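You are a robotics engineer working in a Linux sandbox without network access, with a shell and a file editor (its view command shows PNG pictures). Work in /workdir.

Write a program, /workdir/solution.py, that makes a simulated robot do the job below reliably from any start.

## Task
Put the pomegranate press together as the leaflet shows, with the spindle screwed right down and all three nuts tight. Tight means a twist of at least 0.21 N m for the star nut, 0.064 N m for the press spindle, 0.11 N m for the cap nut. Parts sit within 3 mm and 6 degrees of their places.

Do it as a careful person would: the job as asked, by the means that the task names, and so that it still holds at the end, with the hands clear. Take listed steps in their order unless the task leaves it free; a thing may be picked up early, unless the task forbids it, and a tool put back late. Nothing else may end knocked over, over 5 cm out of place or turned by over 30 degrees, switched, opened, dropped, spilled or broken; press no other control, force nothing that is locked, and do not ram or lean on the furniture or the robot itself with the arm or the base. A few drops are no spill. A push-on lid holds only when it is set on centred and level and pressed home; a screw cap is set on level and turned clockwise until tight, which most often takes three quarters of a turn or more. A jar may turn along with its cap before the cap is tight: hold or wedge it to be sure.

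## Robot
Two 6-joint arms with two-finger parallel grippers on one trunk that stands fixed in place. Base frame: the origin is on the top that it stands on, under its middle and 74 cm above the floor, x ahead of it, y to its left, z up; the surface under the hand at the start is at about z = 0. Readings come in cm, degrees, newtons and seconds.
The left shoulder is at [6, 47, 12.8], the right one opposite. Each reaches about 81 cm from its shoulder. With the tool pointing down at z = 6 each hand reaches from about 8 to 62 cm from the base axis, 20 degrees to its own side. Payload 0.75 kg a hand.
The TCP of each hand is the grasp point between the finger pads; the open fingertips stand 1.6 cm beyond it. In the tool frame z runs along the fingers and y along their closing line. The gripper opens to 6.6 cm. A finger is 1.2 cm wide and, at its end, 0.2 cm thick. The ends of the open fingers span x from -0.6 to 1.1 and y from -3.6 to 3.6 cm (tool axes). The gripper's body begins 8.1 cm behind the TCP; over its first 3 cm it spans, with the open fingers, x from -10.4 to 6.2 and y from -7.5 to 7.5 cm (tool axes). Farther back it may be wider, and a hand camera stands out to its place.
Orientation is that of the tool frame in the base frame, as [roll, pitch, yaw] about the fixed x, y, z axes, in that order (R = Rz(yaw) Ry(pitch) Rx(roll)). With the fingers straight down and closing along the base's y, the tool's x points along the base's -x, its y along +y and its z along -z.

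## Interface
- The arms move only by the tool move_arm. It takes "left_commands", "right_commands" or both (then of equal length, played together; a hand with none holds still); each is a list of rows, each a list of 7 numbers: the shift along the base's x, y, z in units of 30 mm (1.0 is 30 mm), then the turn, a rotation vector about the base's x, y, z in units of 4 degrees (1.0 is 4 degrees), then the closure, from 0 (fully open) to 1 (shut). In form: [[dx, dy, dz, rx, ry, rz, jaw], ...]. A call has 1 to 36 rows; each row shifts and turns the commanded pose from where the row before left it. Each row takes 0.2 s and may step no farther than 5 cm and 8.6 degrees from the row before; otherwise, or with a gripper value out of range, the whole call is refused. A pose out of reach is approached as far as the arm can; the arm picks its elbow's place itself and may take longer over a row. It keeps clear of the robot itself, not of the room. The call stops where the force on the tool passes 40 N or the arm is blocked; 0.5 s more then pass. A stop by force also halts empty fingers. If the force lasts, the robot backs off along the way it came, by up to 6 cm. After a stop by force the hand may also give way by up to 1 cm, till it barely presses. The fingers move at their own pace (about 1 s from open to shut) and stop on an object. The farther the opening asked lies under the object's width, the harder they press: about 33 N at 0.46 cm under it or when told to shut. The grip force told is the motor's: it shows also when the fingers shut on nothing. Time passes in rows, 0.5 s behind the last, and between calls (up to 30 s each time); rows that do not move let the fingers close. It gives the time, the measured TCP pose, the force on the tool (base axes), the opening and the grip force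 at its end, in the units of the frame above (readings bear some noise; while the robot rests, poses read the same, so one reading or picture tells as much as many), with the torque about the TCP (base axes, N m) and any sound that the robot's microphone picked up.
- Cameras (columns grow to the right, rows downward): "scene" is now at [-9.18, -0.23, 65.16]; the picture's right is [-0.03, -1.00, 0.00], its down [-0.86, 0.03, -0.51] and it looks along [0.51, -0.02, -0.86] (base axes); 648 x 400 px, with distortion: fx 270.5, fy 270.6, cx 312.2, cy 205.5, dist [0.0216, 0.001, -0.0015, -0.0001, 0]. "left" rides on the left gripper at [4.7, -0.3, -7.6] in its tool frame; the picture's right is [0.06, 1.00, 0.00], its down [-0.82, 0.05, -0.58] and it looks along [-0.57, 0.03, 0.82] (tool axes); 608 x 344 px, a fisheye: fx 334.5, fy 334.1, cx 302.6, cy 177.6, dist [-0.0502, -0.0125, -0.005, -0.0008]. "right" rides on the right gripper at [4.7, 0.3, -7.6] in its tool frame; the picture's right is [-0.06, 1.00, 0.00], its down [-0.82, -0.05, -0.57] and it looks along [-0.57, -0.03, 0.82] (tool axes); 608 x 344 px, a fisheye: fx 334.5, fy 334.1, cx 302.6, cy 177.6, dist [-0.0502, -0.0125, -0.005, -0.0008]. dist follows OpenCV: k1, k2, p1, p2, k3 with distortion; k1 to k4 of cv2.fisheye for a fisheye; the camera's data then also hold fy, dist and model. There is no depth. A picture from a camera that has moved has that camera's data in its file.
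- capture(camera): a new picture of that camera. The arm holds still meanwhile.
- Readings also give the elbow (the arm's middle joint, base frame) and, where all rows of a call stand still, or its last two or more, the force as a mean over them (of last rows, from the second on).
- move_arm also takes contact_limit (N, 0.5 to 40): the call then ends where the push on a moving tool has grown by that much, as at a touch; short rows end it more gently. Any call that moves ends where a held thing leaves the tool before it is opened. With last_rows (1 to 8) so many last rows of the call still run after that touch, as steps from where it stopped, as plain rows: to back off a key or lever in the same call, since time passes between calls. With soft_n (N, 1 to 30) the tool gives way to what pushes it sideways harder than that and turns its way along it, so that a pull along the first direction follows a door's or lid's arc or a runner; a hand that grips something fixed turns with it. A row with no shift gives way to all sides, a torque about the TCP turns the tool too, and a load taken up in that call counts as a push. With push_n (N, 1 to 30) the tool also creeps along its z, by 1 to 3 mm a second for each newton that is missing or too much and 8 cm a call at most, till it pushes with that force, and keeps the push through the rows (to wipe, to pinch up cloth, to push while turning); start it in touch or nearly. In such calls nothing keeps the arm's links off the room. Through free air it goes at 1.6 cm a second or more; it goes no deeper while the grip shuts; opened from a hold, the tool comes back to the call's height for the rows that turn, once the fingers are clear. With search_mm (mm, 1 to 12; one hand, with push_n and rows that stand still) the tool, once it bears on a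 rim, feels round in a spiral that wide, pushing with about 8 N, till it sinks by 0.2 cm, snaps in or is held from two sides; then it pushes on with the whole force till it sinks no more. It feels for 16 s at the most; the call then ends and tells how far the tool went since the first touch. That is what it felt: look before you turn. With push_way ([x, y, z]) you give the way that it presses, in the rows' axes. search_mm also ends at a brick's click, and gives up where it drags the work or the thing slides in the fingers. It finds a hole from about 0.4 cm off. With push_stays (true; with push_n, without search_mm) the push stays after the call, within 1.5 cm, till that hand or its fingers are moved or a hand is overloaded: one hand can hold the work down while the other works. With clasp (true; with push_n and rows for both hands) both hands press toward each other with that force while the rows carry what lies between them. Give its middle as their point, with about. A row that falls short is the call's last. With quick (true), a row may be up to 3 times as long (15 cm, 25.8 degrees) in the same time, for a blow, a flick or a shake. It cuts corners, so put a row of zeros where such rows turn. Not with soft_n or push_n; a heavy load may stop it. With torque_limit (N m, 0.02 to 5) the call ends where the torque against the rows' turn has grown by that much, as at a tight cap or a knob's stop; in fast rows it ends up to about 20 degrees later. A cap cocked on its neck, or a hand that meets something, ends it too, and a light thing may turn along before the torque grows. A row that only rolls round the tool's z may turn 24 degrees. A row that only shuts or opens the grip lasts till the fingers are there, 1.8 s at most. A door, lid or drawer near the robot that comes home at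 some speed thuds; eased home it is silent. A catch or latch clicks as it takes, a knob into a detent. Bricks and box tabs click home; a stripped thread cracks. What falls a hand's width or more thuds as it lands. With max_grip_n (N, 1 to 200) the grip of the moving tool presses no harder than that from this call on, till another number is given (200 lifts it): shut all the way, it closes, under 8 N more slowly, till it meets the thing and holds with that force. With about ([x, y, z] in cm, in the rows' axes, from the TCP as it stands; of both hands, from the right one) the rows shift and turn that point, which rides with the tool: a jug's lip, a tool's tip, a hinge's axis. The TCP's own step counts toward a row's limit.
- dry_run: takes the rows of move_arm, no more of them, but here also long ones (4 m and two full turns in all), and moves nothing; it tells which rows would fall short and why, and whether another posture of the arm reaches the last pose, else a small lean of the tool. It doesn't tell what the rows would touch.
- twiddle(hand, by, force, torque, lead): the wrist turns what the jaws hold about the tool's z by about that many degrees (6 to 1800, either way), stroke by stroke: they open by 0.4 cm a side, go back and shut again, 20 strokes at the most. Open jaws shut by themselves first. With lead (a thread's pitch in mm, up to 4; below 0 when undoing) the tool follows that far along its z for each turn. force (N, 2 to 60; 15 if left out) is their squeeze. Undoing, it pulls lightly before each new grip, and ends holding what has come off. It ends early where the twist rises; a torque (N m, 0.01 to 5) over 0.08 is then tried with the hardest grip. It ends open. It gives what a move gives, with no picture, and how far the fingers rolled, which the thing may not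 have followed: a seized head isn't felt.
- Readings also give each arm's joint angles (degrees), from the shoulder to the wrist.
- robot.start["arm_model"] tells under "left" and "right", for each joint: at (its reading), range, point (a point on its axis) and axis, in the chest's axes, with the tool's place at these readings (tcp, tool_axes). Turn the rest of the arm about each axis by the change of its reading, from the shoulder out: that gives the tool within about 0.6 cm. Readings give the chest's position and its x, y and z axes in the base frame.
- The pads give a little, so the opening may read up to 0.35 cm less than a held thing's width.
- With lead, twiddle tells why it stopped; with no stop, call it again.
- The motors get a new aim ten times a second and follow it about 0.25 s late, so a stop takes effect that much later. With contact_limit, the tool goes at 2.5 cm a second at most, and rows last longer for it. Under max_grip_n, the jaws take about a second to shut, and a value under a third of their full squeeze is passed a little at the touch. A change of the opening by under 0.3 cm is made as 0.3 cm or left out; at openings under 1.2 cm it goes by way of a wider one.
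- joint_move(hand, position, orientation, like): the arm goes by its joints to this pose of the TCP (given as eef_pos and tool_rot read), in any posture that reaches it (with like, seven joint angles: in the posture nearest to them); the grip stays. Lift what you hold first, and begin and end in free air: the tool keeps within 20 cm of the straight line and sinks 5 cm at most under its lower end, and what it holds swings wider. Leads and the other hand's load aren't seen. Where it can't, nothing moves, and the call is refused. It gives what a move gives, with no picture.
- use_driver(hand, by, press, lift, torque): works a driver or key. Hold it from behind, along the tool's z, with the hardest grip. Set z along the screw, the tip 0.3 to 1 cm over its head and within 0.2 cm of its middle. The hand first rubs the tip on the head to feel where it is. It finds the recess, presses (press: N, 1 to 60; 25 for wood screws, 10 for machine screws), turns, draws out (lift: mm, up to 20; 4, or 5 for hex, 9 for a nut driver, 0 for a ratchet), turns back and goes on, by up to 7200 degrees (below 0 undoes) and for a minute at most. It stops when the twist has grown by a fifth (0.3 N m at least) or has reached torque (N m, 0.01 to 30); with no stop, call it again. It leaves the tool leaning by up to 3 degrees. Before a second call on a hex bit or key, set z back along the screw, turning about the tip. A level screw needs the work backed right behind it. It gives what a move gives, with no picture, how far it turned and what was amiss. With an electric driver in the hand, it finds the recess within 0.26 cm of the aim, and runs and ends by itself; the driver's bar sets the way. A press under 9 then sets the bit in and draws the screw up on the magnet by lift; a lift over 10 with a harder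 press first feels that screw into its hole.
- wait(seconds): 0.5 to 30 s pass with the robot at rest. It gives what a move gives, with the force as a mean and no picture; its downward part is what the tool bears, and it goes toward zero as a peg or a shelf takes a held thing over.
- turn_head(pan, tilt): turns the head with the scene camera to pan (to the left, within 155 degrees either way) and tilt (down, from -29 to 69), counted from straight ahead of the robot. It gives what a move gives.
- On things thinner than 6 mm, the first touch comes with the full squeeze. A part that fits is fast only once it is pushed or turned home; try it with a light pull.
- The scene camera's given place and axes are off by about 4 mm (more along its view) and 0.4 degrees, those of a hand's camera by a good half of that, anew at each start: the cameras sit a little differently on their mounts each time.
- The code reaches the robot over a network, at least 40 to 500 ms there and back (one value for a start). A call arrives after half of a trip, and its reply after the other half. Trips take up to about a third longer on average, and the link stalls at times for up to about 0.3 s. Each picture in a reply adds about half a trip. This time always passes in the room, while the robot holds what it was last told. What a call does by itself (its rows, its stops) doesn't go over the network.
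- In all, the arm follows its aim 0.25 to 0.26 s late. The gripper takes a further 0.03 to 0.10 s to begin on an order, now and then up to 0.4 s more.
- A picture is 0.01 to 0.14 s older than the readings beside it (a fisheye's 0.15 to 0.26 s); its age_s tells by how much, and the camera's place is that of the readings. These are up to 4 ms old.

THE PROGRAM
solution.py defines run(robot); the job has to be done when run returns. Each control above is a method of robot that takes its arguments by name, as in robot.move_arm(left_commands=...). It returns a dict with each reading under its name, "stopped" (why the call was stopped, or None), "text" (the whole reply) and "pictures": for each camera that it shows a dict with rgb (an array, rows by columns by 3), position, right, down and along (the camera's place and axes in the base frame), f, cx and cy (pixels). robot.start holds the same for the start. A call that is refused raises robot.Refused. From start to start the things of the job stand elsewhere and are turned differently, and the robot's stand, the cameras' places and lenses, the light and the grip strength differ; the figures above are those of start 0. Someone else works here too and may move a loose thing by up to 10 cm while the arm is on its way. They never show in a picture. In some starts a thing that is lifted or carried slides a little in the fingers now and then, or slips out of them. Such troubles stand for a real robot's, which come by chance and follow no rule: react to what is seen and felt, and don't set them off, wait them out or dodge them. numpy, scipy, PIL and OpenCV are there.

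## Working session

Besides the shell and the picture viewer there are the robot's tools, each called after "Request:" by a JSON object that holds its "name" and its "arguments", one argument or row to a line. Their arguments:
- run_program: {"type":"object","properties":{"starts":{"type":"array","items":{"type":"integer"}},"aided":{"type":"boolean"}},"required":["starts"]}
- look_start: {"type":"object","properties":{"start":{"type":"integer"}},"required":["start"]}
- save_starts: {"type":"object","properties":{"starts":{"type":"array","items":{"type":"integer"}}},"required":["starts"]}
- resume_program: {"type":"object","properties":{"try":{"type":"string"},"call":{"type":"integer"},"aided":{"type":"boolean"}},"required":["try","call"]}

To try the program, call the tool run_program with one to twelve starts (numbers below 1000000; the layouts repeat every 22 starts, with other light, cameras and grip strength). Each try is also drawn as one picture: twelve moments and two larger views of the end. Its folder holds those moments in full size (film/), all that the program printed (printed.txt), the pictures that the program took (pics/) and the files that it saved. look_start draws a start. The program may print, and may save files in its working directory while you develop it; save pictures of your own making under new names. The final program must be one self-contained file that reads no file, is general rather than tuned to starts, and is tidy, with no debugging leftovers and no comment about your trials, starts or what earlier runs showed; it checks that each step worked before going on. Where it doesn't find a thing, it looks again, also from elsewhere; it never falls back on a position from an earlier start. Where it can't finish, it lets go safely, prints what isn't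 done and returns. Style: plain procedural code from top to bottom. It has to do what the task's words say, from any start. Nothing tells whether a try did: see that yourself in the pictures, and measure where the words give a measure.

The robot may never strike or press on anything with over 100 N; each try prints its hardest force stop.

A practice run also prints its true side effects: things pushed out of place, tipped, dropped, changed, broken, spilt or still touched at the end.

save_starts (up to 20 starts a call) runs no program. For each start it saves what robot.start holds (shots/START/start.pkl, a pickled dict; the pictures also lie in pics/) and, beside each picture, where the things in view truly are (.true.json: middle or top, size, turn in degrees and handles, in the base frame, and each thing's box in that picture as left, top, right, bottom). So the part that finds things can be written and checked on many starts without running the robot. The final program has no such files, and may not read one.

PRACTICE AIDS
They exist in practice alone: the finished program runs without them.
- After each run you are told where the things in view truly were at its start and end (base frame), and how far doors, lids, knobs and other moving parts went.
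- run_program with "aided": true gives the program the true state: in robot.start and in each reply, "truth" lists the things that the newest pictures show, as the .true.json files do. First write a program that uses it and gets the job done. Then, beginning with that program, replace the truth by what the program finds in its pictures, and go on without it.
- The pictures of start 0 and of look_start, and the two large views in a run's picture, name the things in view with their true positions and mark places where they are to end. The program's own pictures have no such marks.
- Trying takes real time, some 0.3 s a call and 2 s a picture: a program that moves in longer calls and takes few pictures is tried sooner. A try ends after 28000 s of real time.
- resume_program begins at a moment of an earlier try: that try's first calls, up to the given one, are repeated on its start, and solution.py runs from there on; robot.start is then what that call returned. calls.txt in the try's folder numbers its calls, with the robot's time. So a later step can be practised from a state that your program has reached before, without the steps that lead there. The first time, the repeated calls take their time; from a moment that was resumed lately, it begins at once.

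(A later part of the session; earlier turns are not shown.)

```bash
cd /workdir; cat src/l_move.py src/m_run.py
```

```text
from k_put import *
# ---------------------------------------------------------------- moving things on the table


def free_places(job, things, places, margin):
    """Those of the places (moves of the things) that keep this far from all else, with the room that is left."""
    others = [other for other in job.things.values() if other.seen and not any(other is thing for thing in things)
              and not any(other is arm.load for arm in job.arms.values())]
    posts = np.array(ROBOT_POSTS + job.clutter + [post for other in others for post in posts_of(other)])
    own = np.array([post for thing in things for post in posts_of(thing)])
    found = []
    for move in places:
        xy = apply(move, own[:, :3] * (1, 1, 0))[:, :2]
        gap = (norm(xy[:, None] - posts[:, :2]) - posts[:, 2] - own[:, 2:3]).min()
        gap = min(gap, (xy[:, 1] - own[:, 2]).min() - job.edge)
        if gap > margin:
            found.append((gap, move))
    return found


def strain(T, arms):
    """How far a place is from the distance at which each of these arms works best."""
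    return max(abs(norm((T[:3, 3] - SHOULDER[arm.side])[:2]) - 36) - 3 * (arm.side == "left") for arm in arms)


def table_places(job, thing, arms):
    """Free places on the table for the part, those that suit these arms best first."""
    rest = LOOKS[thing.kind].rest if thing.lying else np.eye(4)
    model = frame(rest, shape=thing.shape)
    turns = range(0, 360, 30) if tilt_of(rest) > 45 or is_keyed(thing) else (0,)
    moves = [flat(x, y, 0, turn) for x in np.arange(10, 46, 1.5) for y in np.arange(-48, 19, 1.5) for turn in turns]
    thing.seen = False
    places = free_places(job, [model], [move for move in moves if strain(move, arms) < 30], 1.0)
    thing.seen = True
    places.sort(key=lambda place: strain(place[1], arms) - 2.5 * min(place[0], 4))
    places = [move @ rest for _, move in places]
    return places[:12] + places[12:300:7]


def put_grasp(thing, grasp):
    """A washer is let go with the fingertips on the table, however it sits between them."""
    spec = PARTS["loose washer"]
    return grasp_pose(spec, spec.grips[0], 0) if thing.kind == "washer" else grasp


def put_choice(job, arm, thing, grasp, place):
    """The best way to stand the part at a place with this grasp: (ease, the part's pose)."""
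    room, grasp = surroundings(job, arm, [thing], thing.spec.opening, load=False), put_grasp(thing, grasp)
    poses = [place @ spin(turn) for turn in range(0, 360, 360 if is_keyed(thing) else 15 if thing.lying else 30)]
    floor = -0.5 if arm.load is thing else 0.0
    return best_of([(ease(arm, room, [raised(T @ grasp, h) for h in (0, 3, 7)], floor), T) for T in poses])


def can_carry(job, arm, thing, grasp, place):
    """Whether the arm, with the part in this grasp, has a free way to just over the place."""
    room = surroundings(job, arm, [thing], thing.spec.width, load=False)
    room.hand = np.r_[room.hand, load_balls(thing, inv(grasp))]
    return plan(arm, room, raised(place @ put_grasp(thing, grasp), 4), 1.2) is not None


def leans_to_move(thing):
    """Leans of the tool against the part's axis. One that has tipped over is taken so that it can be stood up."""
    if thing.lying and tilt_of(LOOKS[thing.kind].rest) > 45:
        return 90, -90, 70, -70, 110, -110, 130, -130, 50, -50
    if tilt_of(thing.T) > 25:
        return [sign * (tilt_of(thing.T) / 2 + more) for more in (0, 6, -6, 14, -14) for sign in (1, -1)]
    return 0, 10, 20, -10, 30, -20, 40, -30


def choose_handover(job, giver, thing, spec):
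    """A pose for the giver to take the part, and a place on the table from which the right arm can put it on."""
    taker, leans = job.arms["right"], leans_to_move(thing)
    picks = [(*best_of(pick_choices(job, giver, thing, spec, grasp_pose(spec, grip, lean), thing.T)), rank)
             for rank, lean in enumerate(leans) for grip in spec.grips]
    picks = sorted([(score * 0.9 ** rank, T) for score, T, rank in picks if score > 0], key=lambda pick: -pick[0])[:12]
    choices = []
    for place in table_places(job, thing, [giver, taker]) if picks else []:
        ways = [(min(score, put), T, there) for score, T in picks
                for put, there in [put_choice(job, giver, thing, inv(thing.T) @ T, place)]]
        score, T, there = best_of(ways)
        if score > 0:
            score = min(score, choose_grasp(job, taker, thing, there)[0])
            better = score > max(best_of(choices)[0], 0) and can_carry(job, giver, thing, inv(thing.T) @ T, there)
            choices.append((score if better else -9, (spec, T, there)))
            if best_of(choices)[0] > 2.2 - 0.05 * len(choices):
                break
    return best_of(choices)


def put_pose(arm, place):
    return place @ put_grasp(arm.load, inv(in_hand(arm)))


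def set_down(job, arm, place):
    """Stands the held part on the table at this pose and lets go of it."""
    thing = arm.load
    travel(job, arm, raised(put_pose(arm, place), 4))
    measure_held(arm, hand_view(job, arm), True)
    goal = put_pose(arm, place)
    settle(job, arm, raised(goal, 1.2), tolerance=0.3)
    slide(job, arm, raised(goal, -0.35), 0.3, free=False)
    relax(job, arm)
    thing.T, thing.parent, arm.load = shifted(place, (world(thing) - place)[:3, 3] * (1, 1, 0)), None, None
    set_gap(job, arm, min(thing.spec.opening, arm.gap + 2))
    rise(job, arm, 3)


def put_aside(job, arm):
    """Puts the held part down on some free place: as it should stand if that can be done, else as it is held."""
    rise(job, arm, 3)
    thing, grasp = arm.load, inv(in_hand(arm))
    places = table_places(job, thing, [arm])
    for place in places + [resting(thing.shape, world(thing), place[:2, 3]) for place in places]:
        score, place = put_choice(job, arm, thing, grasp, place)
        if score > 1 and can_carry(job, arm, thing, grasp, place):
            return set_down(job, arm, place)
    raise Trouble(f"there is no place to put the {thing.name} down")


def base_strain(T):
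    """By how much a base at T is too far off for the right arm to screw its parts on."""
    away = norm(apply(T, [(RODS[0], 0, 0), (RODS[1], 0, 0), (0, 0, 0)])[:, :2] - SHOULDER["right"][:2])
    return (away - (51.5, 51.5, 48.5)).max()


def towed(T, rod, pull):
    """The pose of a base at T once it is drawn by a rod. It swings round behind that rod like a trailer."""
    for step in [pull / 6] * 6:
        hitch = apply(T, (rod, 0, 0))
        lever = hitch - apply(T, (0, -2.5, 0))
        turn = np.degrees(np.cross(lever, step)[2] / (lever @ lever + 56)) if rod else 0
        T = pose(hitch + step) @ spin(turn) @ pose(-hitch) @ T
    return T


def drag_grasps(job):
    """The opening and, for each rod, the holds that slide the base. The bar, once it is on, counts as rod 0."""
    if is_loose(job.things["bar"]):
        ways = list(itertools.product(((9.5, 35), (9.5, -35), (11, 20), (13, 0)), range(0, 360, 15)))
        return 3.2, {rod: [grasp_pose(PARTS["tube"], (rod, 0, z, azimuth), lean) for (z, lean), azimuth in ways]
                     for rod in RODS}
    ways = itertools.product((0, -3.9, 3.9), (0, 180), (0, 15, -15, 30, -30))
    return 5.2, {0: [grasp_pose(PARTS["bar"], (x, 0, 17.0, azimuth), lean) for x, azimuth, lean in ways]}


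def clear_above(T):
    return raised(T, max(22 - T[2, 3], 6))


def choose_drag(job, arm):
    """An opening, a rod, a pose for the tool on it, and a pull that brings the base within easy reach; or None."""
    base, drags = job.things["base"], []
    opening, grasps = drag_grasps(job)
    for rod, pull in itertools.product(grasps, lattice((-14, 6), (-14, 6), (0, 0), 1)):
        goal = towed(base.T, rod, pull)
        if base_strain(goal) < 0:
            for gap, move in free_places(job, with_parts(job, base), [goal @ inv(base.T)], 0.3):
                cost = norm((goal - base.T)[:3, 3]) + abs(yaw_of(move)) / 6 + 4 * max(base_strain(goal), -1)
                drags.append((cost - min(gap, 2.5), rod, pull, move))
    room = surroundings(job, arm, [job.things["bar"]] * (0 in grasps), opening)
    far = surroundings(job, arm, with_parts(job, base), opening)
    for _, rod, pull, move in sorted(drags, key=lambda drag: drag[0])[:25]:
        choices = []
        for T in base.T @ grasps[rod]:
            score, end = ease(arm, room, [T, raised(T, 4), clear_above(T)]), shifted(T, pull)
            if score > 0 and ease(arm, far, [end]) > 0 and clearance(room, inv(move) @ end) > 0.3:
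                choices.append((score + abs(T[:3, 1] @ unit(pull)) - 0.2 * T[2, 3], T))
        if choices:
            return opening, rod, best_of(choices)[1], pull
    return None


def draw_base_near(job, arm):
    """Slides the base nearer if it stands too far off and there is room for that."""
    base = job.things["base"]
    for _ in range(3):
        drag = base_strain(base.T) > 0 and choose_drag(job, arm)
        if not drag:
            return
        opening, rod, T, pull = drag
        grasp = inv(base.T) @ T
        set_gap(job, arm, opening)
        travel(job, arm, clear_above(T))
        if measure_base(job, arm, hand_view(job, arm), 0.7) < POOR_MATCH:
            raise Trouble("the base is not where it was seen")
        T = base.T @ grasp
        slide(job, arm, T, 0.6)
        settle(job, arm, T, tolerance=0.15)
        set_gap(job, arm, 0)
        slide(job, arm, shifted(T, pull + 0.5 * unit(pull)), 0.2)
        relax(job, arm)
        print('  dragged', rod, pull, as_six(base.T)[[0, 1, 5]], end=' ')  #DBG
        base.T = towed(base.T, rod, (hand_pose(arm) - T)[:3, 3] * (1, 1, 0))
        set_gap(job, arm, opening)
        rise(job, arm, (clear_above(T) - T)[2, 3])
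        print(as_six(base.T)[[0, 1, 5]], end=' ')  #DBG
        match = follow_base(job, hand_view(job, arm), 2.5, range(-20, 21, 4))
        print(round(match, 2), as_six(base.T)[[0, 1, 5]], base_strain(base.T))  #DBG
        if match < 0.25:
            raise Trouble("the base is not where it was drawn")
from l_move import *
# ---------------------------------------------------------------- the job

STEPS = ["cup", "catcher", "pan", "disc", "basket", "plunger", "tube 1", "tube 2", "bar", "washer 1", "washer 2",
         "star 1", "star 2", "spindle", "grip", "cap"]
IN_THE_WAY = {"cup": ("pan", "catcher"), "catcher": ("pan",)}


def new_thing(name, holder):
    kind = name.split()[0]
    thing = frame(flat(100, 0), shape=SHAPES[kind])
    vars(thing).update(name=name, kind=kind, number=int(name.endswith("2")), holder=holder, seen=False, measured=False,
                       racked=kind in ("tube", "washer"), fallen=False, hemmed_in=0.0, not_at=[], failed=[], done=False)
    return thing


def new_job(robot):
    base = new_thing("base", None)
    things = {"base": base, **{name: new_thing(name, base) for name in ["leaflet", "rack"] + STEPS}}
    return Record(robot=robot, reply=robot.start, arms={side: new_arm(robot.start, side) for side in SHOULDER},
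                  things=things, clutter=[(35, 0, 70, ROD_TOP)], head_shift=np.zeros(3), edge=0.0, wall=66.0,
                  wood={camera: wood_tints(picture) for camera, picture in robot.start["pictures"].items()})


def look_round(job):
    """Takes both arms out of the way and finds what is on the table."""
    for arm in job.arms.values():
        park(job, arm)
    for pan in (-30, 20, 0):
        if pan == 0 or not all(job.things[kind].seen for kind in LARGE):
            survey(job, head_view(job, pan))
    print('  survey', job.scores, [name for name, thing in job.things.items() if not thing.seen])  #DBG


def align_head(job, first):
    """Corrects the head's camera, which saw the base at this pose, by the arm's measure of it. Gives a new view."""
    base = job.things["base"]
    park(job, job.arms["right"])
    view, measured, base.T = head_view(job), base.T, first
    follow_base(job, view, 11, range(-24, 25, 6))
    print('  head again', (base.T - first)[:2, 3], (measured - base.T)[:2, 3])  #DBG
    if norm((base.T - first)[:2, 3]) > 1:
        raise Trouble("the base has been moved")
    shift, base.T = (measured - base.T)[:3, 3] * (1, 1, 0), measured
    job.head_shift += shift
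    for other in [view.camera] + [thing for thing in job.things.values() if thing is not base and thing.seen]:
        other.T = shifted(other.T, shift)
    return view


def get_ready(job):
    """Finds everything, and calibrates the right arm and the head's camera on the base."""
    base, right = job.things["base"], job.arms["right"]
    for arm in job.arms.values():
        if not arm.aim_known:
            regain_aim(job, arm)
        park(job, arm)
    survey(job, head_view(job))
    if not all(job.things[kind].seen for kind in ("base", "leaflet", "rack")):
        look_round(job)
    if not base.seen:
        raise Trouble("the base is not to be seen")
    print('  survey', job.scores, [name for name, thing in job.things.items() if not thing.seen])  #DBG
    calibrate_mount(job, right)
    first = base.T
    calibrate_arm(job, right, base, 7)
    view = align_head(job, first)
    sweep(job, [job.things[name] for name in STEPS], 5)
    park(job, job.arms["left"])
    map_clutter(job, view)


def find(job, thing):
    """Looks for a part that has not been seen yet, or was not where it had been."""
    if thing.kind != "spindle":
        look_round(job)
    sweep(job, [thing], 28)
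    if not thing.seen:
        thing.not_at.clear()
        raise Trouble(f"the {thing.name} is not to be found")
    look_round(job)


def move_aside(job, thing, score):
    """Takes the part to a place on the table where the right hand gets a better hold of it, if there is one."""
    right, left = job.arms["right"], job.arms["left"]
    park(job, right)
    giver = left if thing.T[1, 3] > -10 else right
    if not giver.calibrated:
        calibrate_mount(job, giver)
        base, place = thing.holder, thing.holder.T
        plain = not (thing.lying or thing.fallen or thing.kind == "washer") and thing.T[2, 3] < 0.5
        calibrate_arm(job, giver, thing if plain else base, 5)
        base.T = place
    better, way = choose_handover(job, giver, thing, thing.spec)
    if thing.kind == "spindle" or (thing.kind in SECOND_HOLDS and better <= 0):
        better, way = best_of([(better, way), choose_handover(job, giver, thing, SECOND_HOLDS[thing.kind])])
    print('  handover', giver.side, round(better, 2), way and (way[0].width, way[2][:2, 3]))  #DBG
    if better > max(score, 0):
        spec, T, place = way
        take(job, giver, thing, spec, T)
        set_down(job, giver, place)
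        set_goal(thing)
        park(job, left)


def fetch(job, arm, thing):
    """Gets the part into the hand, so that it can be put on its seat."""
    if not thing.seen:
        find(job, thing)
    if thing.fallen:
        examine(job, thing)
    set_goal(thing)
    job.clutter = [post for post in job.clutter if norm(post[:2] - middle_of(thing.shape, thing.T)[:2]) > 5]
    score, T = choose_grasp(job, arm, thing, thing.T)
    print('  grasp', round(score, 2))  #DBG
    if score < 0.6:
        move_aside(job, thing, score)
        score, T = choose_grasp(job, arm, thing, thing.T)
    if score <= 0:
        raise no_hold(thing)
    take(job, arm, thing, thing.spec, T)


def take_off(job, arm, thing):
    """Takes a part that is in the way off the base again, and stands it on the table."""
    thing.T, thing.parent, thing.measured, thing.done = world(thing), None, True, False
    fetch(job, arm, thing)
    free_hands(job)


def left_over(job):
    return [job.things[name] for name in STEPS if not job.things[name].done]


def fit_next_part(job):
    """Goes on with the first part that is not fitted, from wherever it is now: on the table or on its seat."""
    arm, thing = job.arms["right"], left_over(job)[0]
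    draw_base_near(job, arm)
    if is_loose(thing):
        if thing.kind == "catcher" and thing.fallen:
            check_seated(job, arm, job.things["cup"])
        for other in [job.things[name] for name in IN_THE_WAY.get(thing.kind, ())]:
            if other.seen and world(other)[2, 3] > 1:
                take_off(job, arm, other)
        fetch(job, arm, thing)
        put_on(job, arm)
    check_seated(job, arm, thing)
    if thing.kind == "pan":
        check_seated(job, arm, job.things["catcher"])
    if thing.kind in THREADS:
        screw_down(job, arm, thing)
    thing.done = True


def free_hands(job):
    """Stands whatever is still held on the table, and takes the hands away."""
    for arm in job.arms.values():
        if arm.load is not None:
            put_aside(job, arm)
        elif arm.jaw == 1:
            set_gap(job, arm, min(arm.gap + 1.2, FULL_GAP))
        if clearance(surroundings(job, arm), hand_pose(arm)) < 0.5:
            rise(job, arm, 3.5)
        park(job, arm)


def keep_trying(job, step):
    """Does a step, and after trouble begins it afresh. False if it does not work."""
    for attempt in range(10):
        try:
            if attempt:
                free_hands(job)
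                look_round(job)
            step(job)
            return True
        except Trouble as trouble:
            print(f"Trouble: {trouble}.")
            debug_trouble(job, *left_over(job)[:1])  #DBG
    return False


def run(robot):
    job = new_job(robot)
    if keep_trying(job, get_ready):
        mark(job, 'ready')  #DBG
        for _ in range(len(STEPS) + 6):
            if not left_over(job) or not keep_trying(job, fit_next_part):
                break
            mark(job, [name for name in STEPS if job.things[name].done][-1])  #DBG
    keep_trying(job, free_hands)
    missing = ", ".join(thing.name for thing in left_over(job))
    print(f"Not fitted: {missing}." if missing else "The press is put together.")
```

```bash
cd /workdir; cat > q60.py <<'EOF'
import glob,re,sys
import numpy as np
rows=[]
for f in sorted(glob.glob('runs/04[1-7]_start*/log.txt')):
    L=open(f).read().split('\n')
    k=0; cur=''
    for i,l in enumerate(L):
        if l.startswith('=='): cur=l
        if l.startswith('  grasp') or l.startswith('  handover'): k=0
        m=re.match(r'  look ([\d.]+) ([\d.]+)',l)
        if m:
            k+=1
            a,b=float(m[1]),float(m[2])
            if a*b<0.05 or a<0.15: print(f[5:18],cur[:24].ljust(24),k,l[:50],'|',L[i+1][:60])
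EOF
python q60.py
```

```text
041_start265/ == bar call 438 shot 106 1   look 0.59 0.04 [-0.37 -4.66 -0.01] 0 | Trouble: the washer 1 is not where it was seen.
041_start265/ == bar call 438 shot 106 1   look 0.59 0.03 [-0.75  0.1   0.  ] 0 | Trouble: the washer 1 is not where it was seen.
041_start265/ == bar call 438 shot 106 1   look 0.0 0.0 [0. 0. 0.] 0 | Trouble: the washer 1 is not where it was seen.
041_start265/ == washer 2 call 639 sho 1   look 0.13 0.0 [ 0.5  -1.57 -0.01] 8 | Trouble: the star 1 is not where it was seen.
041_start279/ == catcher call 90 shot  2   look 0.02 0.37 [ 0.26 -0.79  0.  ] -2 | Trouble: the pan is not where it was seen.
043_start265/ == catcher call 113 shot 2   look 0.02 0.29 [-0.53  0.79 -0.  ] -3 | Trouble: the pan is not where it was seen.
043_start265/ == bar call 431 shot 104 1   look 0.59 0.01 [-0.78 -0.01 -0.01] 0 |   look 0.55 0.6 [ 0.04 -0.01 -0.02] 0
043_start265/ == washer 2 call 488 sho 1   look 0.1 0.01 [ 0.89 -1.53 -0.  ] -16 | Trouble: the star 1 is not where it was seen.
043_start284/ == star 1 call 688 shot  1   look 0.1 0.0 [2.48 3.56 0.01] -5 | Trouble: the star 2 is not where it was seen.
043_start302/ == pan call 211 shot 58  3   look 0.31 0.12 [-0.01  0.01  0.03] 0 |   at grasp [ 0.09 -0.03 -0.05] [-0.05 -0.09 -0.04  0.05  0.1
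046_start302/                          3   look 0.33 0.12 [ 0.01 -0.    0.01] 0 |   at grasp [ 0.02  0.03 -0.01] [-0.04  0.02 -0.04 -0.06  0.1
047_start400/ == ready call 42 shot 14 1   look 0.41 0.0 [ 0.1  -0.56  0.07] 0 | Trouble: the cup is not where it was seen.
047_start400/ == ready call 42 shot 14 2   look 0.35 0.0 [ 0.04  0.11 -0.04] 0 | Trouble: the cup is not where it was seen.
047_start400/ == ready call 42 shot 14 1   look 0.44 0.0 [ 0.11 -0.55  0.02] 0 | Trouble: the cup is not where it was seen.
047_start400/ == ready call 42 shot 14 1   look 0.43 0.0 [ 0.13 -0.55 -0.01] 0 | Trouble: the cup is not where it was seen.
047_start400/ == ready call 42 shot 14 1   look 0.44 0.0 [ 0.08 -0.58 -0.04] 0 | Trouble: the cup is not where it was seen.
047_start401/ == washer 1 call 401 sho 3   look 0.36 0.08 [-0.01  0.03  0.05] 0 | Trouble: the washer 2 is not where it was seen.
047_start402/ == cup call 66 shot 20 t 1   look 0.02 0.01 [ 4.14 -1.05  0.  ] 0 | Trouble: the catcher is not where it was seen.
047_start405/ == catcher call 96 shot  2   look 0.02 0.04 [-0.27  1.04  0.01] 0 | Trouble: the pan is not where it was seen.
047_start406/ == washer 1 call 484 sho 1   look 0.08 0.0 [-1.28 -0.7  -0.01] 0 | Trouble: the washer 2 is not where it was seen.
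047_start406/ == washer 1 call 484 sho 3   look 0.38 0.06 [ 0.06  0.01 -0.01] 0 | Trouble: the washer 2 is not where it was seen.
047_start406/ == washer 1 call 484 sho 3   look 0.17 0.29 [ 0.14 -0.1  -0.  ] 0 |   at grasp [ 0.19 -0.04 -0.01] [ 0.04  0.02  0.01  0.51 -0.0
047_start407/ == star 2 call 706 shot  2   look 0.09 0.22 [ 0.46 -0.21  0.02] 0 | Trouble: the spindle is not where it was seen.
047_start409/ == ready call 42 shot 13 1   look 0.05 0.22 [-0.77  3.84  0.01] 0 | Trouble: the cup is not where it was seen.
047_start409/ == disc call 259 shot 65 3   look 0.28 0.1 [-0.08 -0.06  0.06] 0 | Trouble: the basket is not where it was seen.
047_start416/ == ready call 46 shot 14 1   look 0.04 0.13 [2.39 1.37 0.  ] 0 | Trouble: the cup is not where it was seen.
```

```bash
cd /workdir; cat src/i_find.py
```

```text
from h_look import *
from scipy.ndimage import binary_fill_holes, maximum_filter
# ---------------------------------------------------------------- finding things on the table

CELL = 0.3
TABLE = np.stack(np.meshgrid(np.arange(-4, 74, CELL), np.arange(-75, 52, CELL), [0.0], indexing="ij"), -1)[:, :, 0]


def look(colour, level, turns=(0,), rest=np.eye(4), least=0.19, sure=0.19, perch=0.0):
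    """colour: (low, high) of brightness, redness and yellowness against the table's; level: the height of the outline;
    rest: how it lies; least: the score that counts as a find; sure: the match that bears it out from close by;
    perch: the height of things that it may lie on."""
    return Record(low=np.array(colour[0]), high=np.array(colour[1]), level=level, turns=turns, rest=rest, least=least,
                  sure=sure, perch=perch)


RED = (-1.6, 0.3, -0.5), (0.3, 1.4, -0.1)
STEEL = (-1.2, -0.25, -0.35), (0.7, -0.08, -0.12)
PALE = (-0.5, -0.25, -0.35), (0.7, -0.06, -0.08)
SHINY = (-1.2, -0.25, -0.4), (1.0, -0.05, -0.08)
WHITE = (0.12, -0.25, -0.35), (0.9, -0.08, -0.12)
DARK = (-1.8, -0.25, -0.4), (-0.45, -0.04, -0.08)
BROWN = (-1.3, 0.06, -0.08), (-0.45, 0.25, 0.15)
SHADED = (-1.1, -0.08, -0.12), (-0.4, 0.05, 0.1)
GOLD = (-1.2, -0.05, 0.22), (0.7, 0.4, 2.0)
WOOD = (-0.5, -0.04, -0.06), (0.4, 0.05, 0.12)
ALL_ROUND = range(0, 360, 15)
LYING_SPINDLE = pose((0, 0, 1.3)) @ nod(90) @ pose((0, 0, -5))
LOOKS = {
    "base": look(RED, 1.3, ALL_ROUND),
    "leaflet": look(PALE, 0, (-4, 4), least=0.1),
    "rack": look(BROWN, 0.8, ALL_ROUND),
    "bar": look(RED, 1.3, range(0, 180, 10), sure=0.28),
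    "pan": look(STEEL, 0.8, ALL_ROUND),
    "grip": look(RED, 1.0),
    "basket": look(SHADED, 5.5),
    "disc": look(WHITE, 1.0, sure=0.28),
    "plunger": look(DARK, 0.45),
    "catcher": look(STEEL, 2.0, sure=0.23),
    "cup": look(PALE, 4.0, sure=0.23),
    "star": look(DARK, 1.2, sure=0.23),
    "cap": look(GOLD, 0.9, sure=0.23),
    "spindle": look(SHINY, 1.3, rest=LYING_SPINDLE, least=0.12),
    "washer": look(GOLD, 0.2, sure=0.23, perch=1.5),
    "tube": look(SHINY, 0.8, range(0, 180, 15), pose((0, 0, 0.8)) @ nod(90) @ pose((0, 0, -4.55))),
}
LARGE = ("base", "leaflet", "rack", "bar", "pan")
LOW = 2.0
TIPS_TO = {"cup": 90, "catcher": 56, "basket": 90, "plunger": 110, "star": 42, "cap": 90}
ANY_TURN = {"star": (-20, 0, 20), "grip": range(-40, 41, 10), "spindle": (-30, 0, 30)}


def raw_tints(view):
    """Brightness, redness and yellowness as logarithms: of each pixel, and of points all over the table's plane."""
    r, g, b = np.moveaxis(np.log(view.light) / GAMMA, -1, 0)
    raw, pixels = np.stack([g, r - g, g - b], -1), pixels_of(view, TABLE[::3, ::3])
    return raw, sample(raw, pixels[in_picture(view.lens, pixels)])


def wood_tints(picture):
    """How a camera shows the wooden table: the commonest tints of about that kind in a picture of it."""
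    _, some = raw_tints(make_view(picture, frame(camera_pose(picture))))
    alike = np.all(np.abs(some[::23, None] - some) < (0.3, 0.05, 0.06), axis=-1)
    likely = np.exp(-0.5 * norm((some[::23] - (4.9, 0.23, 0.36)) / (0.6, 0.2, 0.18)) ** 2)
    return np.median(some[alike[np.argmax(alike.sum(1) * likely)]], 0)


def tints(view):
    """The tints of each pixel against those of the table."""
    if not hasattr(view, "tints"):
        raw, some = raw_tints(view)
        wood = some[np.all(np.abs(some - view.wood) < (0.7, 0.11, 0.14), axis=1)]
        wood = wood[wood[:, 0] > np.median(wood[:, 0]) - 0.25] if len(wood) else view.wood[None]
        view.tints = (raw - np.median(wood, 0)).astype(np.float32)
        for _ in range(2):
            bare = likeness(view, *WOOD)[::4, ::4, None]
            drift = blurred(view.tints[::4, ::4] * bare, 6) / (blurred(bare, 6)[..., None] + 0.05)
            view.tints -= cv2.resize(drift, tuple(view.lens.size))
    return view.tints


def likeness(view, low, high):
    """From 0 to 1, how well each pixel lies within these tints."""
    beyond = np.maximum(np.maximum(low - tints(view), tints(view) - high), 0) / (0.12, 0.04, 0.05)
    return np.exp(-0.5 * (beyond ** 2).sum(-1)).astype(np.float32)


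def shows(view, pixels):
    return in_picture(view.lens, pixels, 0) & (True if view.mask is None else sample(view.mask, pixels) < 0.5)


def from_above(view, image, level):
    """An image of this view as seen from above at one height."""
    pixels = pixels_of(view, TABLE + UP * level)
    return sample(image, pixels) * shows(view, pixels)


def on_floor(view, pixels):
    """The points of the table's plane that these pixels show."""
    camera = world(view.camera)
    rays = pixel_rays(view.lens, pixels) @ camera[:3, :3].T
    return (camera[:3, 3] + rays * camera[2, 3] / np.maximum(-rays[:, 2:], 0.01)).reshape(pixels.shape[:-1] + (3,))


def table_edge(view):
    """Where the wooden table ends on the right."""
    wood = from_above(view, likeness(view, *WOOD), 0)[(TABLE[:, 0, 0] > 26) & (TABLE[:, 0, 0] < 66)]
    return float(TABLE[0, np.argmax(wood.mean(0) > 0.4), 1])


def wall_foot(view, edge):
    """How far ahead the table and the counter beside it meet the wall."""
    ground = lattice((65, 80), (edge - 14, edge + 20), (0, 0), 0.25).reshape(-1, 61, 3)
    strip = blurred(sample(tints(view), pixels_of(view, ground)), 2)
    change = np.abs(np.gradient(strip[..., 1:], axis=1)).sum(-1)
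    return float(ground[0, np.argmax(np.minimum(change, 0.025).mean(0)), 0])


def middle_of(shape, T):
    corners = apply(T, shape.corners)
    return (corners.max(0) + corners.min(0)) / 2


def outline_filter(shape, T):
    """Weights that reward a colour within the shape's outline from above and punish it just outside."""
    half = int(norm(apply(T, shape.corners)[:, :2]).max() / CELL) + 6
    x, y = np.mgrid[-half:half + 1, -half:half + 1] * CELL
    eye, back = UP * 900, inv(T)
    rays = (np.stack([x, y, 0 * x], -1).reshape(-1, 3) - eye) @ T[:3, :3]
    inside = binary_fill_holes(first_hit(shape, apply(back, eye), rays).reshape(x.shape) < 9)
    around = maximum_filter(inside, 9) & ~maximum_filter(inside, 3)
    return (inside / inside.sum() - 0.8 * around / around.sum()).astype(np.float32)


def coloured_places(job, view, kind, hidden):
    """Poses at which the view has a patch with the colour and the outline of this kind of thing, the best first."""
    spec = LOOKS[kind]
    like, open_ = likeness(view, spec.low, spec.high), 1 - hidden.astype(np.float32)
    guessed = blurred(like * open_, 2) / (blurred(open_, 2) + 0.05)
    image = from_above(view, np.where(hidden, guessed, like), spec.level)
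    weights = outline_filter(SHAPES[kind], spec.rest)
    centre, size = ((len(weights) - 1) / 2,) * 2, weights.shape
    scores = np.array([cv2.filter2D(image, -1, cv2.warpAffine(weights, cv2.getRotationMatrix2D(centre, turn, 1), size),
                                    borderType=cv2.BORDER_CONSTANT) for turn in spec.turns])
    on_table = (TABLE[..., 1] > job.edge - 1) & (TABLE[..., 0] < job.wall - 3)
    peaks = np.argwhere((scores == maximum_filter(scores, (3, 11, 11), mode="wrap")) & (scores > 0.15) & on_table)
    peaks = sorted(map(tuple, peaks), key=lambda peak: -scores[peak])[:40]
    return [flat(*TABLE[i, j], spec.turns[k]) @ spec.rest for k, i, j in peaks]


def match_on_table(view, thing, T, solids, radius, turns=(0,)):
    """Slides and turns a thing from the pose T till it fits the view. Gives the match and the pose."""
    turn = 0 if thing.kind in ROUND and tilt_of(T) < 20 else 10
    leeway = (0.4, 3, 3) if thing.fallen else (0.1, 0.3, 0.3)
    spot = frame(pose(middle_of(thing.shape, T)), (radius, radius, *leeway, turn))
    body = frame(inv(spot.T) @ T, parent=spot, shape=thing.shape)
    body.name = thing.name  #DBG
    return search(view, spot, [body], solids, radius, turns), world(body)


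def resting(shape, T, xy, height=0.0):
    """The shape turned like T, with its middle over xy and its lowest point at this height."""
    return shifted(T, np.r_[xy - middle_of(shape, T)[:2], height - apply(T, shape.corners)[:, 2].min()])


def is_level(thing, T):
    return min(tilt_of(T), tilt_of(T @ inv(LOOKS[thing.kind].rest))) < 4


def fallen_poses(view, thing, T, solids, radius):
    """Matches and poses for a fallen part, the best first. It may lie on something, lean on it or have tipped."""
    shape, spec, xy = thing.shape, LOOKS[thing.kind], middle_of(thing.shape, T)[:2]
    turns, below = ANY_TURN.get(thing.kind, spec.turns), heights_round(T, shape, solids)
    found = [match_on_table(view, thing, resting(shape, spec.rest, xy, height), solids, radius, turns)
             for height in {0.0, max(below[below < LOW])}]
    level = spin(yaw_of(best_of(found)[1] @ inv(spec.rest))) @ spec.rest
    poses = [(spin(way) @ nod(tilt) @ spin(-way) @ level, ANY_TURN.get(thing.kind, (0,)))
             for way in range(0, 360, 60) for tilt in (10, 22) if below.any()]
    poses += [(nod(TIPS_TO[thing.kind]), ALL_ROUND)] if thing.kind in TIPS_TO else []
    found += [match_on_table(view, thing, resting(shape, T, xy), solids, radius, turns) for T, turns in poses]
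    found.append(match_on_table(view, thing, T, solids, radius))
    return sorted([(match * (1 if is_level(thing, T) else 0.85), T) for match, T in found], key=lambda fit: -fit[0])


def silhouette(view, solids, pixels):
    """How far off the solids are met behind these pixels; inf where none is."""
    camera = world(view.camera)
    rays, depth = pixel_rays(view.lens, pixels) @ camera[:3, :3].T, np.full(len(pixels), np.inf)
    for solid in solids:
        back = inv(world(solid))
        depth = np.minimum(depth, first_hit(solid.shape, apply(back, camera[:3, 3]), rays @ back[:3, :3].T))
    return depth


def hidden_by(view, solids):
    """The pixels that show these solids."""
    pixels = np.stack(np.meshgrid(*(np.arange(0.5, size, 2) for size in view.lens.size)), -1)
    met = silhouette(view, solids, pixels.reshape(-1, 2)).reshape(pixels.shape[:2]) < np.inf
    return np.kron(met, np.ones((2, 2), bool))


def robot_solids():
    return [frame(pose((x, y, 0)), shape=turned([(r + 1, 0), (r + 1, min(top, 20)), (0, min(top, 20))], []))
            for x, y, r, top in ROBOT_POSTS]


def colour_match(view, kind, T, solids, edge):
    """From 0 to 1, how well a thing at T has its own colour within its outline and bare table around it.

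    A standing tube mirrors its surroundings and has no colour of its own."""
    if kind == "tube" and tilt_of(T) < 20:
        return 0.9
    corners = pixels_of(view, apply(T, SHAPES[kind].corners))
    low, high = corners.min(0), corners.max(0)
    step = max(0.7, np.sqrt(np.prod(high - low)) / 40)
    grid = np.stack(np.meshgrid(*(np.arange(a - 7 * step, b + 7 * step, step) for a, b in zip(low, high))), -1)
    own, others = (silhouette(view, bodies, grid.reshape(-1, 2)).reshape(grid.shape[:2])
                   for bodies in ([frame(T, shape=SHAPES[kind])], solids))
    inside, shown = binary_fill_holes(own < np.inf), shows(view, grid)
    around = maximum_filter(inside, 13) & ~maximum_filter(inside, 5) & shown & (others == np.inf)
    around &= on_floor(view, grid)[..., 1] > edge + 1
    seen = inside & shown & (others >= own)
    coloured = sample(likeness(view, LOOKS[kind].low, LOOKS[kind].high), grid)[seen].sum()
    coloured /= max(seen.sum(), 0.5 * inside.sum(), 1)
    bare = (sample(likeness(view, *WOOD), grid)[around].sum() + 8) / (around.sum() + 10)
    return float(coloured * bare)


def is_loose(thing):
    return thing.parent is None


def height_under(T, shape, others):
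    """The height of the other things at the middle of a shape at T."""
    x, y, _ = middle_of(shape, T)
    posts = [post for other in others for post in posts_of(other)]
    return max([top for px, py, radius, top in posts if np.hypot(x - px, y - py) < radius] + [0])


def heights_round(T, shape, others):
    """The heights of the table and of the other things within a shape's span round its place."""
    middle = middle_of(shape, T)
    span = norm(apply(T, shape.corners)[:, :2] - middle[:2]).max() + 1
    posts = np.array([(*middle[:2], 0, 0)] + [post for other in others for post in posts_of(other)])
    return posts[norm(posts[:, :2] - middle[:2]) - posts[:, 2] < span, 3]


def round_axis(radius, heights, angles=(0,)):
    """Places along an axis, across it and toward the eye."""
    return [(z, radius * np.sin(angle), radius * np.cos(angle)) for z in heights for angle in angles]


FLUTES = round_axis(1.3, np.linspace(-0.75, 0.7, 4), np.linspace(-0.75, 0.75, 6))
BESIDE_FLUTES = (round_axis(1.3, (-1.35, 1.35), (-0.75, -0.55, 0.55, 0.75))
                 + round_axis(1.75, (-0.6, 0.5), (-1.57, 1.57)))
SHAFT = round_axis(0.5, np.linspace(-4.65, -1.25, 9), (-0.4, 0.4))
BESIDE_SHAFT = round_axis(0.95, np.linspace(-4.5, -1.7, 4), (-1.57, 1.57)) + round_axis(0, (-5.5, -5.7, -5.9))
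HEAD, BEYOND_HEAD = round_axis(0.25, (1.4, 1.9, 2.5, 2.9)), round_axis(0.3, (3.7, 4.1, 4.5))


def grain(view):
    """Each pixel's squared slopes in brightness (xx, xy, yy), and how much it looks like bright steel."""
    if not hasattr(view, "grain"):
        gx, gy = (cv2.Sobel(np.log(view.rgb.mean(-1) + 20), -1, dx, 1 - dx) / 8 for dx in (1, 0))
        view.grain = np.dstack([blurred(np.dstack([gx * gx, gx * gy, gy * gy]), 1.3), likeness(view, *SHINY)])
    return view.grain


def spindle_scores(view, places):
    """How well the view shows a lying spindle with its collar at each x, y, z and heading.

    It mirrors the table, so its outline is faint; but its collar is fluted, and its thread ribbed and grey."""
    axis = np.c_[np.cos(np.radians(places[:, 3])), np.sin(np.radians(places[:, 3])), np.zeros(len(places))]
    across = unit(np.cross(axis, world(view.camera)[:3, 3] - places[:, :3]))

    def shown(probes, fluted=False):
        points = places[:, None, :3] + np.array(probes) @ np.stack([axis, across, np.cross(across, axis)], 1)
        pixels = pixels_of(view, points)
        dx, dy = np.moveaxis(unit(pixels_of(view, points + 0.05 * axis[:, None]) - pixels), -1, 0)
        xx, xy, yy, grey = np.moveaxis(sample(grain(view), pixels), -1, 0)
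        along = np.maximum(xx * dx ** 2 + 2 * xy * dx * dy + yy * dy ** 2, 0)
        along, athwart = np.sqrt(along), np.sqrt(np.maximum(xx + yy - along, 0))
        stripes = np.maximum(athwart - along if fluted else along - athwart / 2, 0) ** 2
        stripes, seen = stripes / (stripes + 0.0009), shows(view, pixels)
        likeliness = stripes if fluted else 0.6 * stripes + 0.4 * grey
        return (likeliness * seen).sum(1) / np.maximum(seen.sum(1), 0.7 * len(probes))

    collar = shown(FLUTES, True) - 0.8 * shown(BESIDE_FLUTES, True)
    ends = shown(SHAFT) - 0.8 * shown(BESIDE_SHAFT) + 0.4 * (shown(HEAD) - shown(BEYOND_HEAD))
    return np.sqrt(np.maximum(collar, 0) * np.maximum(ends, 0))


def spot_spindle(job, view, spots):
    """The best score and pose for a spindle that lies with its collar near one of these spots, maybe on the rack."""
    rack = job.things["rack"]
    places = np.c_[spots, np.zeros(len(spots))][:, None] + np.outer(ALL_ROUND, (0, 0, 0, 1))
    near = np.array(list(itertools.product((-1, 0, 1), (-1, 0, 1), (0,), range(-32, 33, 16))))
    for step, keep in ((0.25, 12), (0.12, 4), (0.06, 1), (0, 1)):
        places = places.reshape(-1, 4)
        on_rack = np.all(np.abs(apply(inv(rack.T), places[:, :3])[:, :2] + (0.5, 0)) < (12.4, 3.4), axis=1) & rack.seen
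        places[:, 2] = 1.3 + BOARD * on_rack
        batches = np.array_split(places, len(places) // 8000 + 1)
        scores = np.concatenate([spindle_scores(view, batch) for batch in batches])
        places = places[np.argsort(-scores)[:keep], None] + near * step
    x, y, z, heading = places[0, 0]
    return float(scores.max()), flat(x, y, z - 1.3, heading) @ LYING_SPINDLE


def lying_spindle(job, view, thing, solids):
    """Looks for the lying spindle wherever the table right under the camera is in plain view."""
    spots, eye = TABLE[::2, ::2].reshape(-1, 3), world(view.camera)[:3, 3]
    keep = (spots[:, 1] > job.edge) & (norm(spots - eye) < min(38, 1.35 * eye[2]))
    for x, y, radius, *_ in ROBOT_POSTS + [(*place[:2], 1.5) for place in thing.not_at]:
        keep &= norm(spots[:, :2] - (x, y)) > radius + 1
    pixels = pixels_of(view, spots[keep, None] + np.c_[circle(1.6, 6), np.full(6, 1.7)])
    plain = shows(view, pixels) & (sample(hidden_by(view, solids + robot_solids()).astype(np.float32), pixels) < 0.5)
    return spot_spindle(job, view, spots[keep][plain.all(1)]) if plain.all(1).any() else (0.0, thing.T)


def sightings(job, view, thing, solids, hidden):
    """Where the view may show the thing, as (score, pose), the likeliest first."""
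    spec, rack, found, poses = LOOKS[thing.kind], job.things["rack"], [], []
    if thing.fallen:
        hidden = hidden_by(view, [other for other in solids if other is not rack and other is not thing.holder])
    if thing.kind == "spindle":
        score, T = lying_spindle(job, view, thing, [other for other in solids if other is not rack])
        found += [(score / 3, T)] * (score > 0.42)
    else:
        poses = [(T, height_under(T, thing.shape, solids)) for T in coloured_places(job, view, thing.kind, hidden)]
        poses = [raised(T, height) for T, height in poses if height <= (LOW if thing.fallen else spec.perch)][:7]
    racked = [rack.T @ pose(place) for place in RACK_PLACES.get(thing.kind, []) if rack.seen]
    poses += [T for T in racked if not height_under(T, thing.shape, [other for other in solids if other is not rack])]
    turns = (-5, 5) if len(spec.turns) > 1 else ANY_TURN.get(thing.kind, (0,))
    for rank, T in enumerate(poses):
        if thing.fallen and rank < 3:
            match, T = fallen_poses(view, thing, T, solids, 1.5)[0]
        else:
            match, T = match_on_table(view, thing, T, solids, 9 if thing.kind == "leaflet" else 1.2, turns)
        if not any(norm((middle_of(thing.shape, T) - place)[:2]) < 1.2 for place in thing.not_at):
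            home = rack if thing.kind in RACK_PLACES else job.things["base"]
            far = norm(T[:3, 3] - home.T[:3, 3]) / 65 * (home.seen and thing.kind not in LARGE)
            found.append((match * colour_match(view, thing.kind, T, solids, job.edge) / (1 + 2 * far ** 4), T))
    return sorted(found, key=lambda sighting: -sighting[0])


def stock_rack(job):
    """Puts the tubes and washers that have not left the rack on their places there."""
    rack = job.things["rack"]
    for kind in ("tube", "washer"):
        for number, place in enumerate(RACK_PLACES[kind], 1):
            thing = job.things[f"{kind} {number}"]
            if thing.racked:
                thing.T, thing.seen = rack.T @ pose(place), rack.seen


def note_place(thing, T):
    """Takes over where a thing is seen, unless it still lies where it was measured from close by."""
    if not (thing.seen and thing.measured and norm((T - thing.T)[:2, 3]) < 2.5):
        thing.T, thing.seen, thing.measured = T, True, False


def assign(job, view, things):
    """Gives each of these things the sighting that suits all of them best, if there is one."""
    solids = [other for other in job.things.values() if other.seen and not any(other is thing for thing in things)]
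    hidden = hidden_by(view, solids)
    places, options = [], {}
    for row, thing in enumerate(things):
        spec = LOOKS[thing.kind]
        for score, T in sightings(job, view, thing, solids, hidden)[::-1]:
            ray = unit(np.r_[middle_of(thing.shape, T)[:2], spec.level] - world(view.camera)[:3, 3])
            column = next((k for k, place in enumerate(places) if norm(place - ray) < 0.028), len(places))
            places[column:column + 1] = [ray]
            if score > spec.least:
                options[row, column] = score * (1.5 if thing.seen and norm((T - thing.T)[:2, 3]) < 2 else 1), T
    job.scores = {things[r].name: round(s, 2) for (r, c), (s, _) in sorted(options.items(), key=lambda o: o[1][0])}  #DBG
    worth = np.zeros((len(things), len(places) + len(things)))
    for key, (score, _) in options.items():
        worth[key] = score
    for key in zip(*linear_sum_assignment(-worth)):
        if key in options:
            note_place(things[key[0]], options[key][1])


def map_clutter(job, view):
    """Posts over all that is neither bare table nor a known thing, as high as the head's view allows it to be."""
    known = [thing for thing in job.things.values() if thing.seen] + robot_solids()
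    strange = (likeness(view, *WOOD) < 0.1) & ~maximum_filter(binary_fill_holes(hidden_by(view, known)), 9)
    strange = cv2.morphologyEx(strange.astype(np.float32), cv2.MORPH_OPEN, np.ones((3, 3)))
    ground = lattice((0, 70), (job.edge + 3, 58), (0, 0), 1.5)
    filled = np.array([sample(strange, pixels_of(view, ground + UP * z)) > 0.4 for z in range(27)])
    heights = np.cumprod(filled, axis=0).sum(0)
    job.clutter = [(x, y, 1.1, top if top > 24 else min(top + 1, 9)) for (x, y, _), top in zip(ground, heights) if top]
    job.clutter += [(x, job.edge - 17, 6, 14) for x in range(14, 75, 6)]


def head_view(job, pan=0):
    command(job, "turn_head", pan=pan, tilt=56)
    picture = job.robot.capture(camera="scene")["pictures"]["scene"]
    return make_view(picture, frame(shifted(camera_pose(picture), job.head_shift)), job.wood["scene"])


def follow_base(job, view, radius, turns):
    """Finds the base, with the parts on it, near its last place. Gives the match."""
    base = job.things["base"]
    base.prior, base.sigma = base.T, np.array([radius, radius, 0.1, 0.3, 0.3, 10])
    match = search(view, base, with_parts(job, base), [], radius, turns)
    base.T, base.sigma = flat(*base.T[:2, 3], 0, yaw_of(base.T)), np.zeros(6)
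    return match


def survey(job, view):
    """Finds what is on the table in a picture of the head's camera."""
    solids, job.edge = [], table_edge(view)
    job.wall = wall_foot(view, job.edge) - 1
    for kind in LARGE:
        thing = job.things[kind]
        if kind == "base" and thing.seen:
            follow_base(job, view, 11, range(-24, 25, 6))
        elif is_loose(thing) and not (kind == "leaflet" and thing.seen):
            for score, T in sightings(job, view, thing, solids, hidden_by(view, solids))[:1]:
                if score > LOOKS[kind].least:
                    note_place(thing, T)
        if is_loose(thing) and thing.seen:
            solids += with_parts(job, thing)
    stock_rack(job)
    assign(job, view, [thing for thing in job.things.values()
                       if is_loose(thing) and not thing.racked and thing.kind not in LARGE + ("spindle",)])
    map_clutter(job, view)


def lose_sight(thing):
    thing.not_at.append(middle_of(thing.shape, thing.T))
    thing.seen, thing.racked = False, thing.racked and len(thing.not_at) < 2
    return Trouble(f"the {thing.name} is not where it was seen")


def is_lying_spindle(thing):
    return thing.kind == "spindle" and thing.seen and tilt_of(thing.T) > 45


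def measure_spindle(job, arm, thing):
    """Looks straight down on the lying spindle, and on the rack if that is near. Faint finds count if they agree."""
    rack, middle = job.things["rack"], middle_of(thing.shape, thing.T)
    finds = [(0.5, thing.T)] * thing.measured
    for distance, side in ((16, 0), (20, 50), (14, -50)):
        steep = tool_pose(middle, bearing(middle - SHOULDER[arm.side]) + side, -30)
        bring_camera(job, arm, middle, distance, steep, lean_cost=1.0)
        view = hand_view(job, arm)
        if rack.seen and norm(middle - rack.T[:3, 3]) < 14:
            match, T = match_on_table(view, rack, rack.T, [], 1.5, (-2, 2))
            print('  rack', round(match, 2), as_six(inv(rack.T) @ T))  #DBG
            rack.T = flat(*T[:2, 3], 0, yaw_of(T)) if match > 0.3 else rack.T
            stock_rack(job)
        score, T = spot_spindle(job, view, middle + lattice((-4, 4), (-4, 4), (0, 0), 0.5))
        print('  spindle', round(score, 2), middle_of(thing.shape, T), round(bearing(T[:3, 2])))  #DBG
        support = [other for other, U in finds if norm(as_six(inv(T) @ U) / np.repeat((0.7, 12), 3)) < 1]
        if score > 0.53 or score + max(support, default=0) > 0.79:
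            thing.T, thing.measured = T, True
            return
        finds.append((score, T))
    raise lose_sight(thing)


def looking_arm(job, point):
    """The arm for a look at this point, with its fingers and the other arm out of the way."""
    arm, other = (job.arms[side] for side in ("left", "right")[::1 if point[1] > 12 else -1])
    park(job, other)
    set_gap(job, arm, FULL_GAP)
    return arm


def sweep(job, things, count):
    """Looks for things with the hands' cameras, first round the places where they are likeliest."""
    spots = [*lattice((6, 60), (job.edge + 8, 8), (0, 0), 14), *lattice((20, 60), (20, 34), (0, 0), 14)]
    spots += [thing.T[:3, 3] * (1, 1, 0) for thing in things if not thing.seen and thing.T[0, 3] < job.wall]
    for _ in range(count):
        lost = [thing for thing in things if not thing.seen]
        if not lost or not spots:
            break
        likeliest = lost[0].T[:3, 3] if lost[0].T[0, 3] < job.wall else job.things["rack"].T[:3, 3] + (3, 8, 0)
        spot = spots.pop(int(np.argmin(norm(np.array(spots) - likeliest))))
        try:
            arm = looking_arm(job, spot)
            bring_camera(job, arm, spot, 27, tool_pose(spot, bearing(spot - SHOULDER[arm.side]), -15))
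            assign(job, hand_view(job, arm), lost)
            print('  sweep', [thing.name for thing in lost], job.scores)  #DBG
            for thing in filter(is_lying_spindle, lost):
                measure_spindle(job, arm, thing)
        except Trouble:
            continue
```

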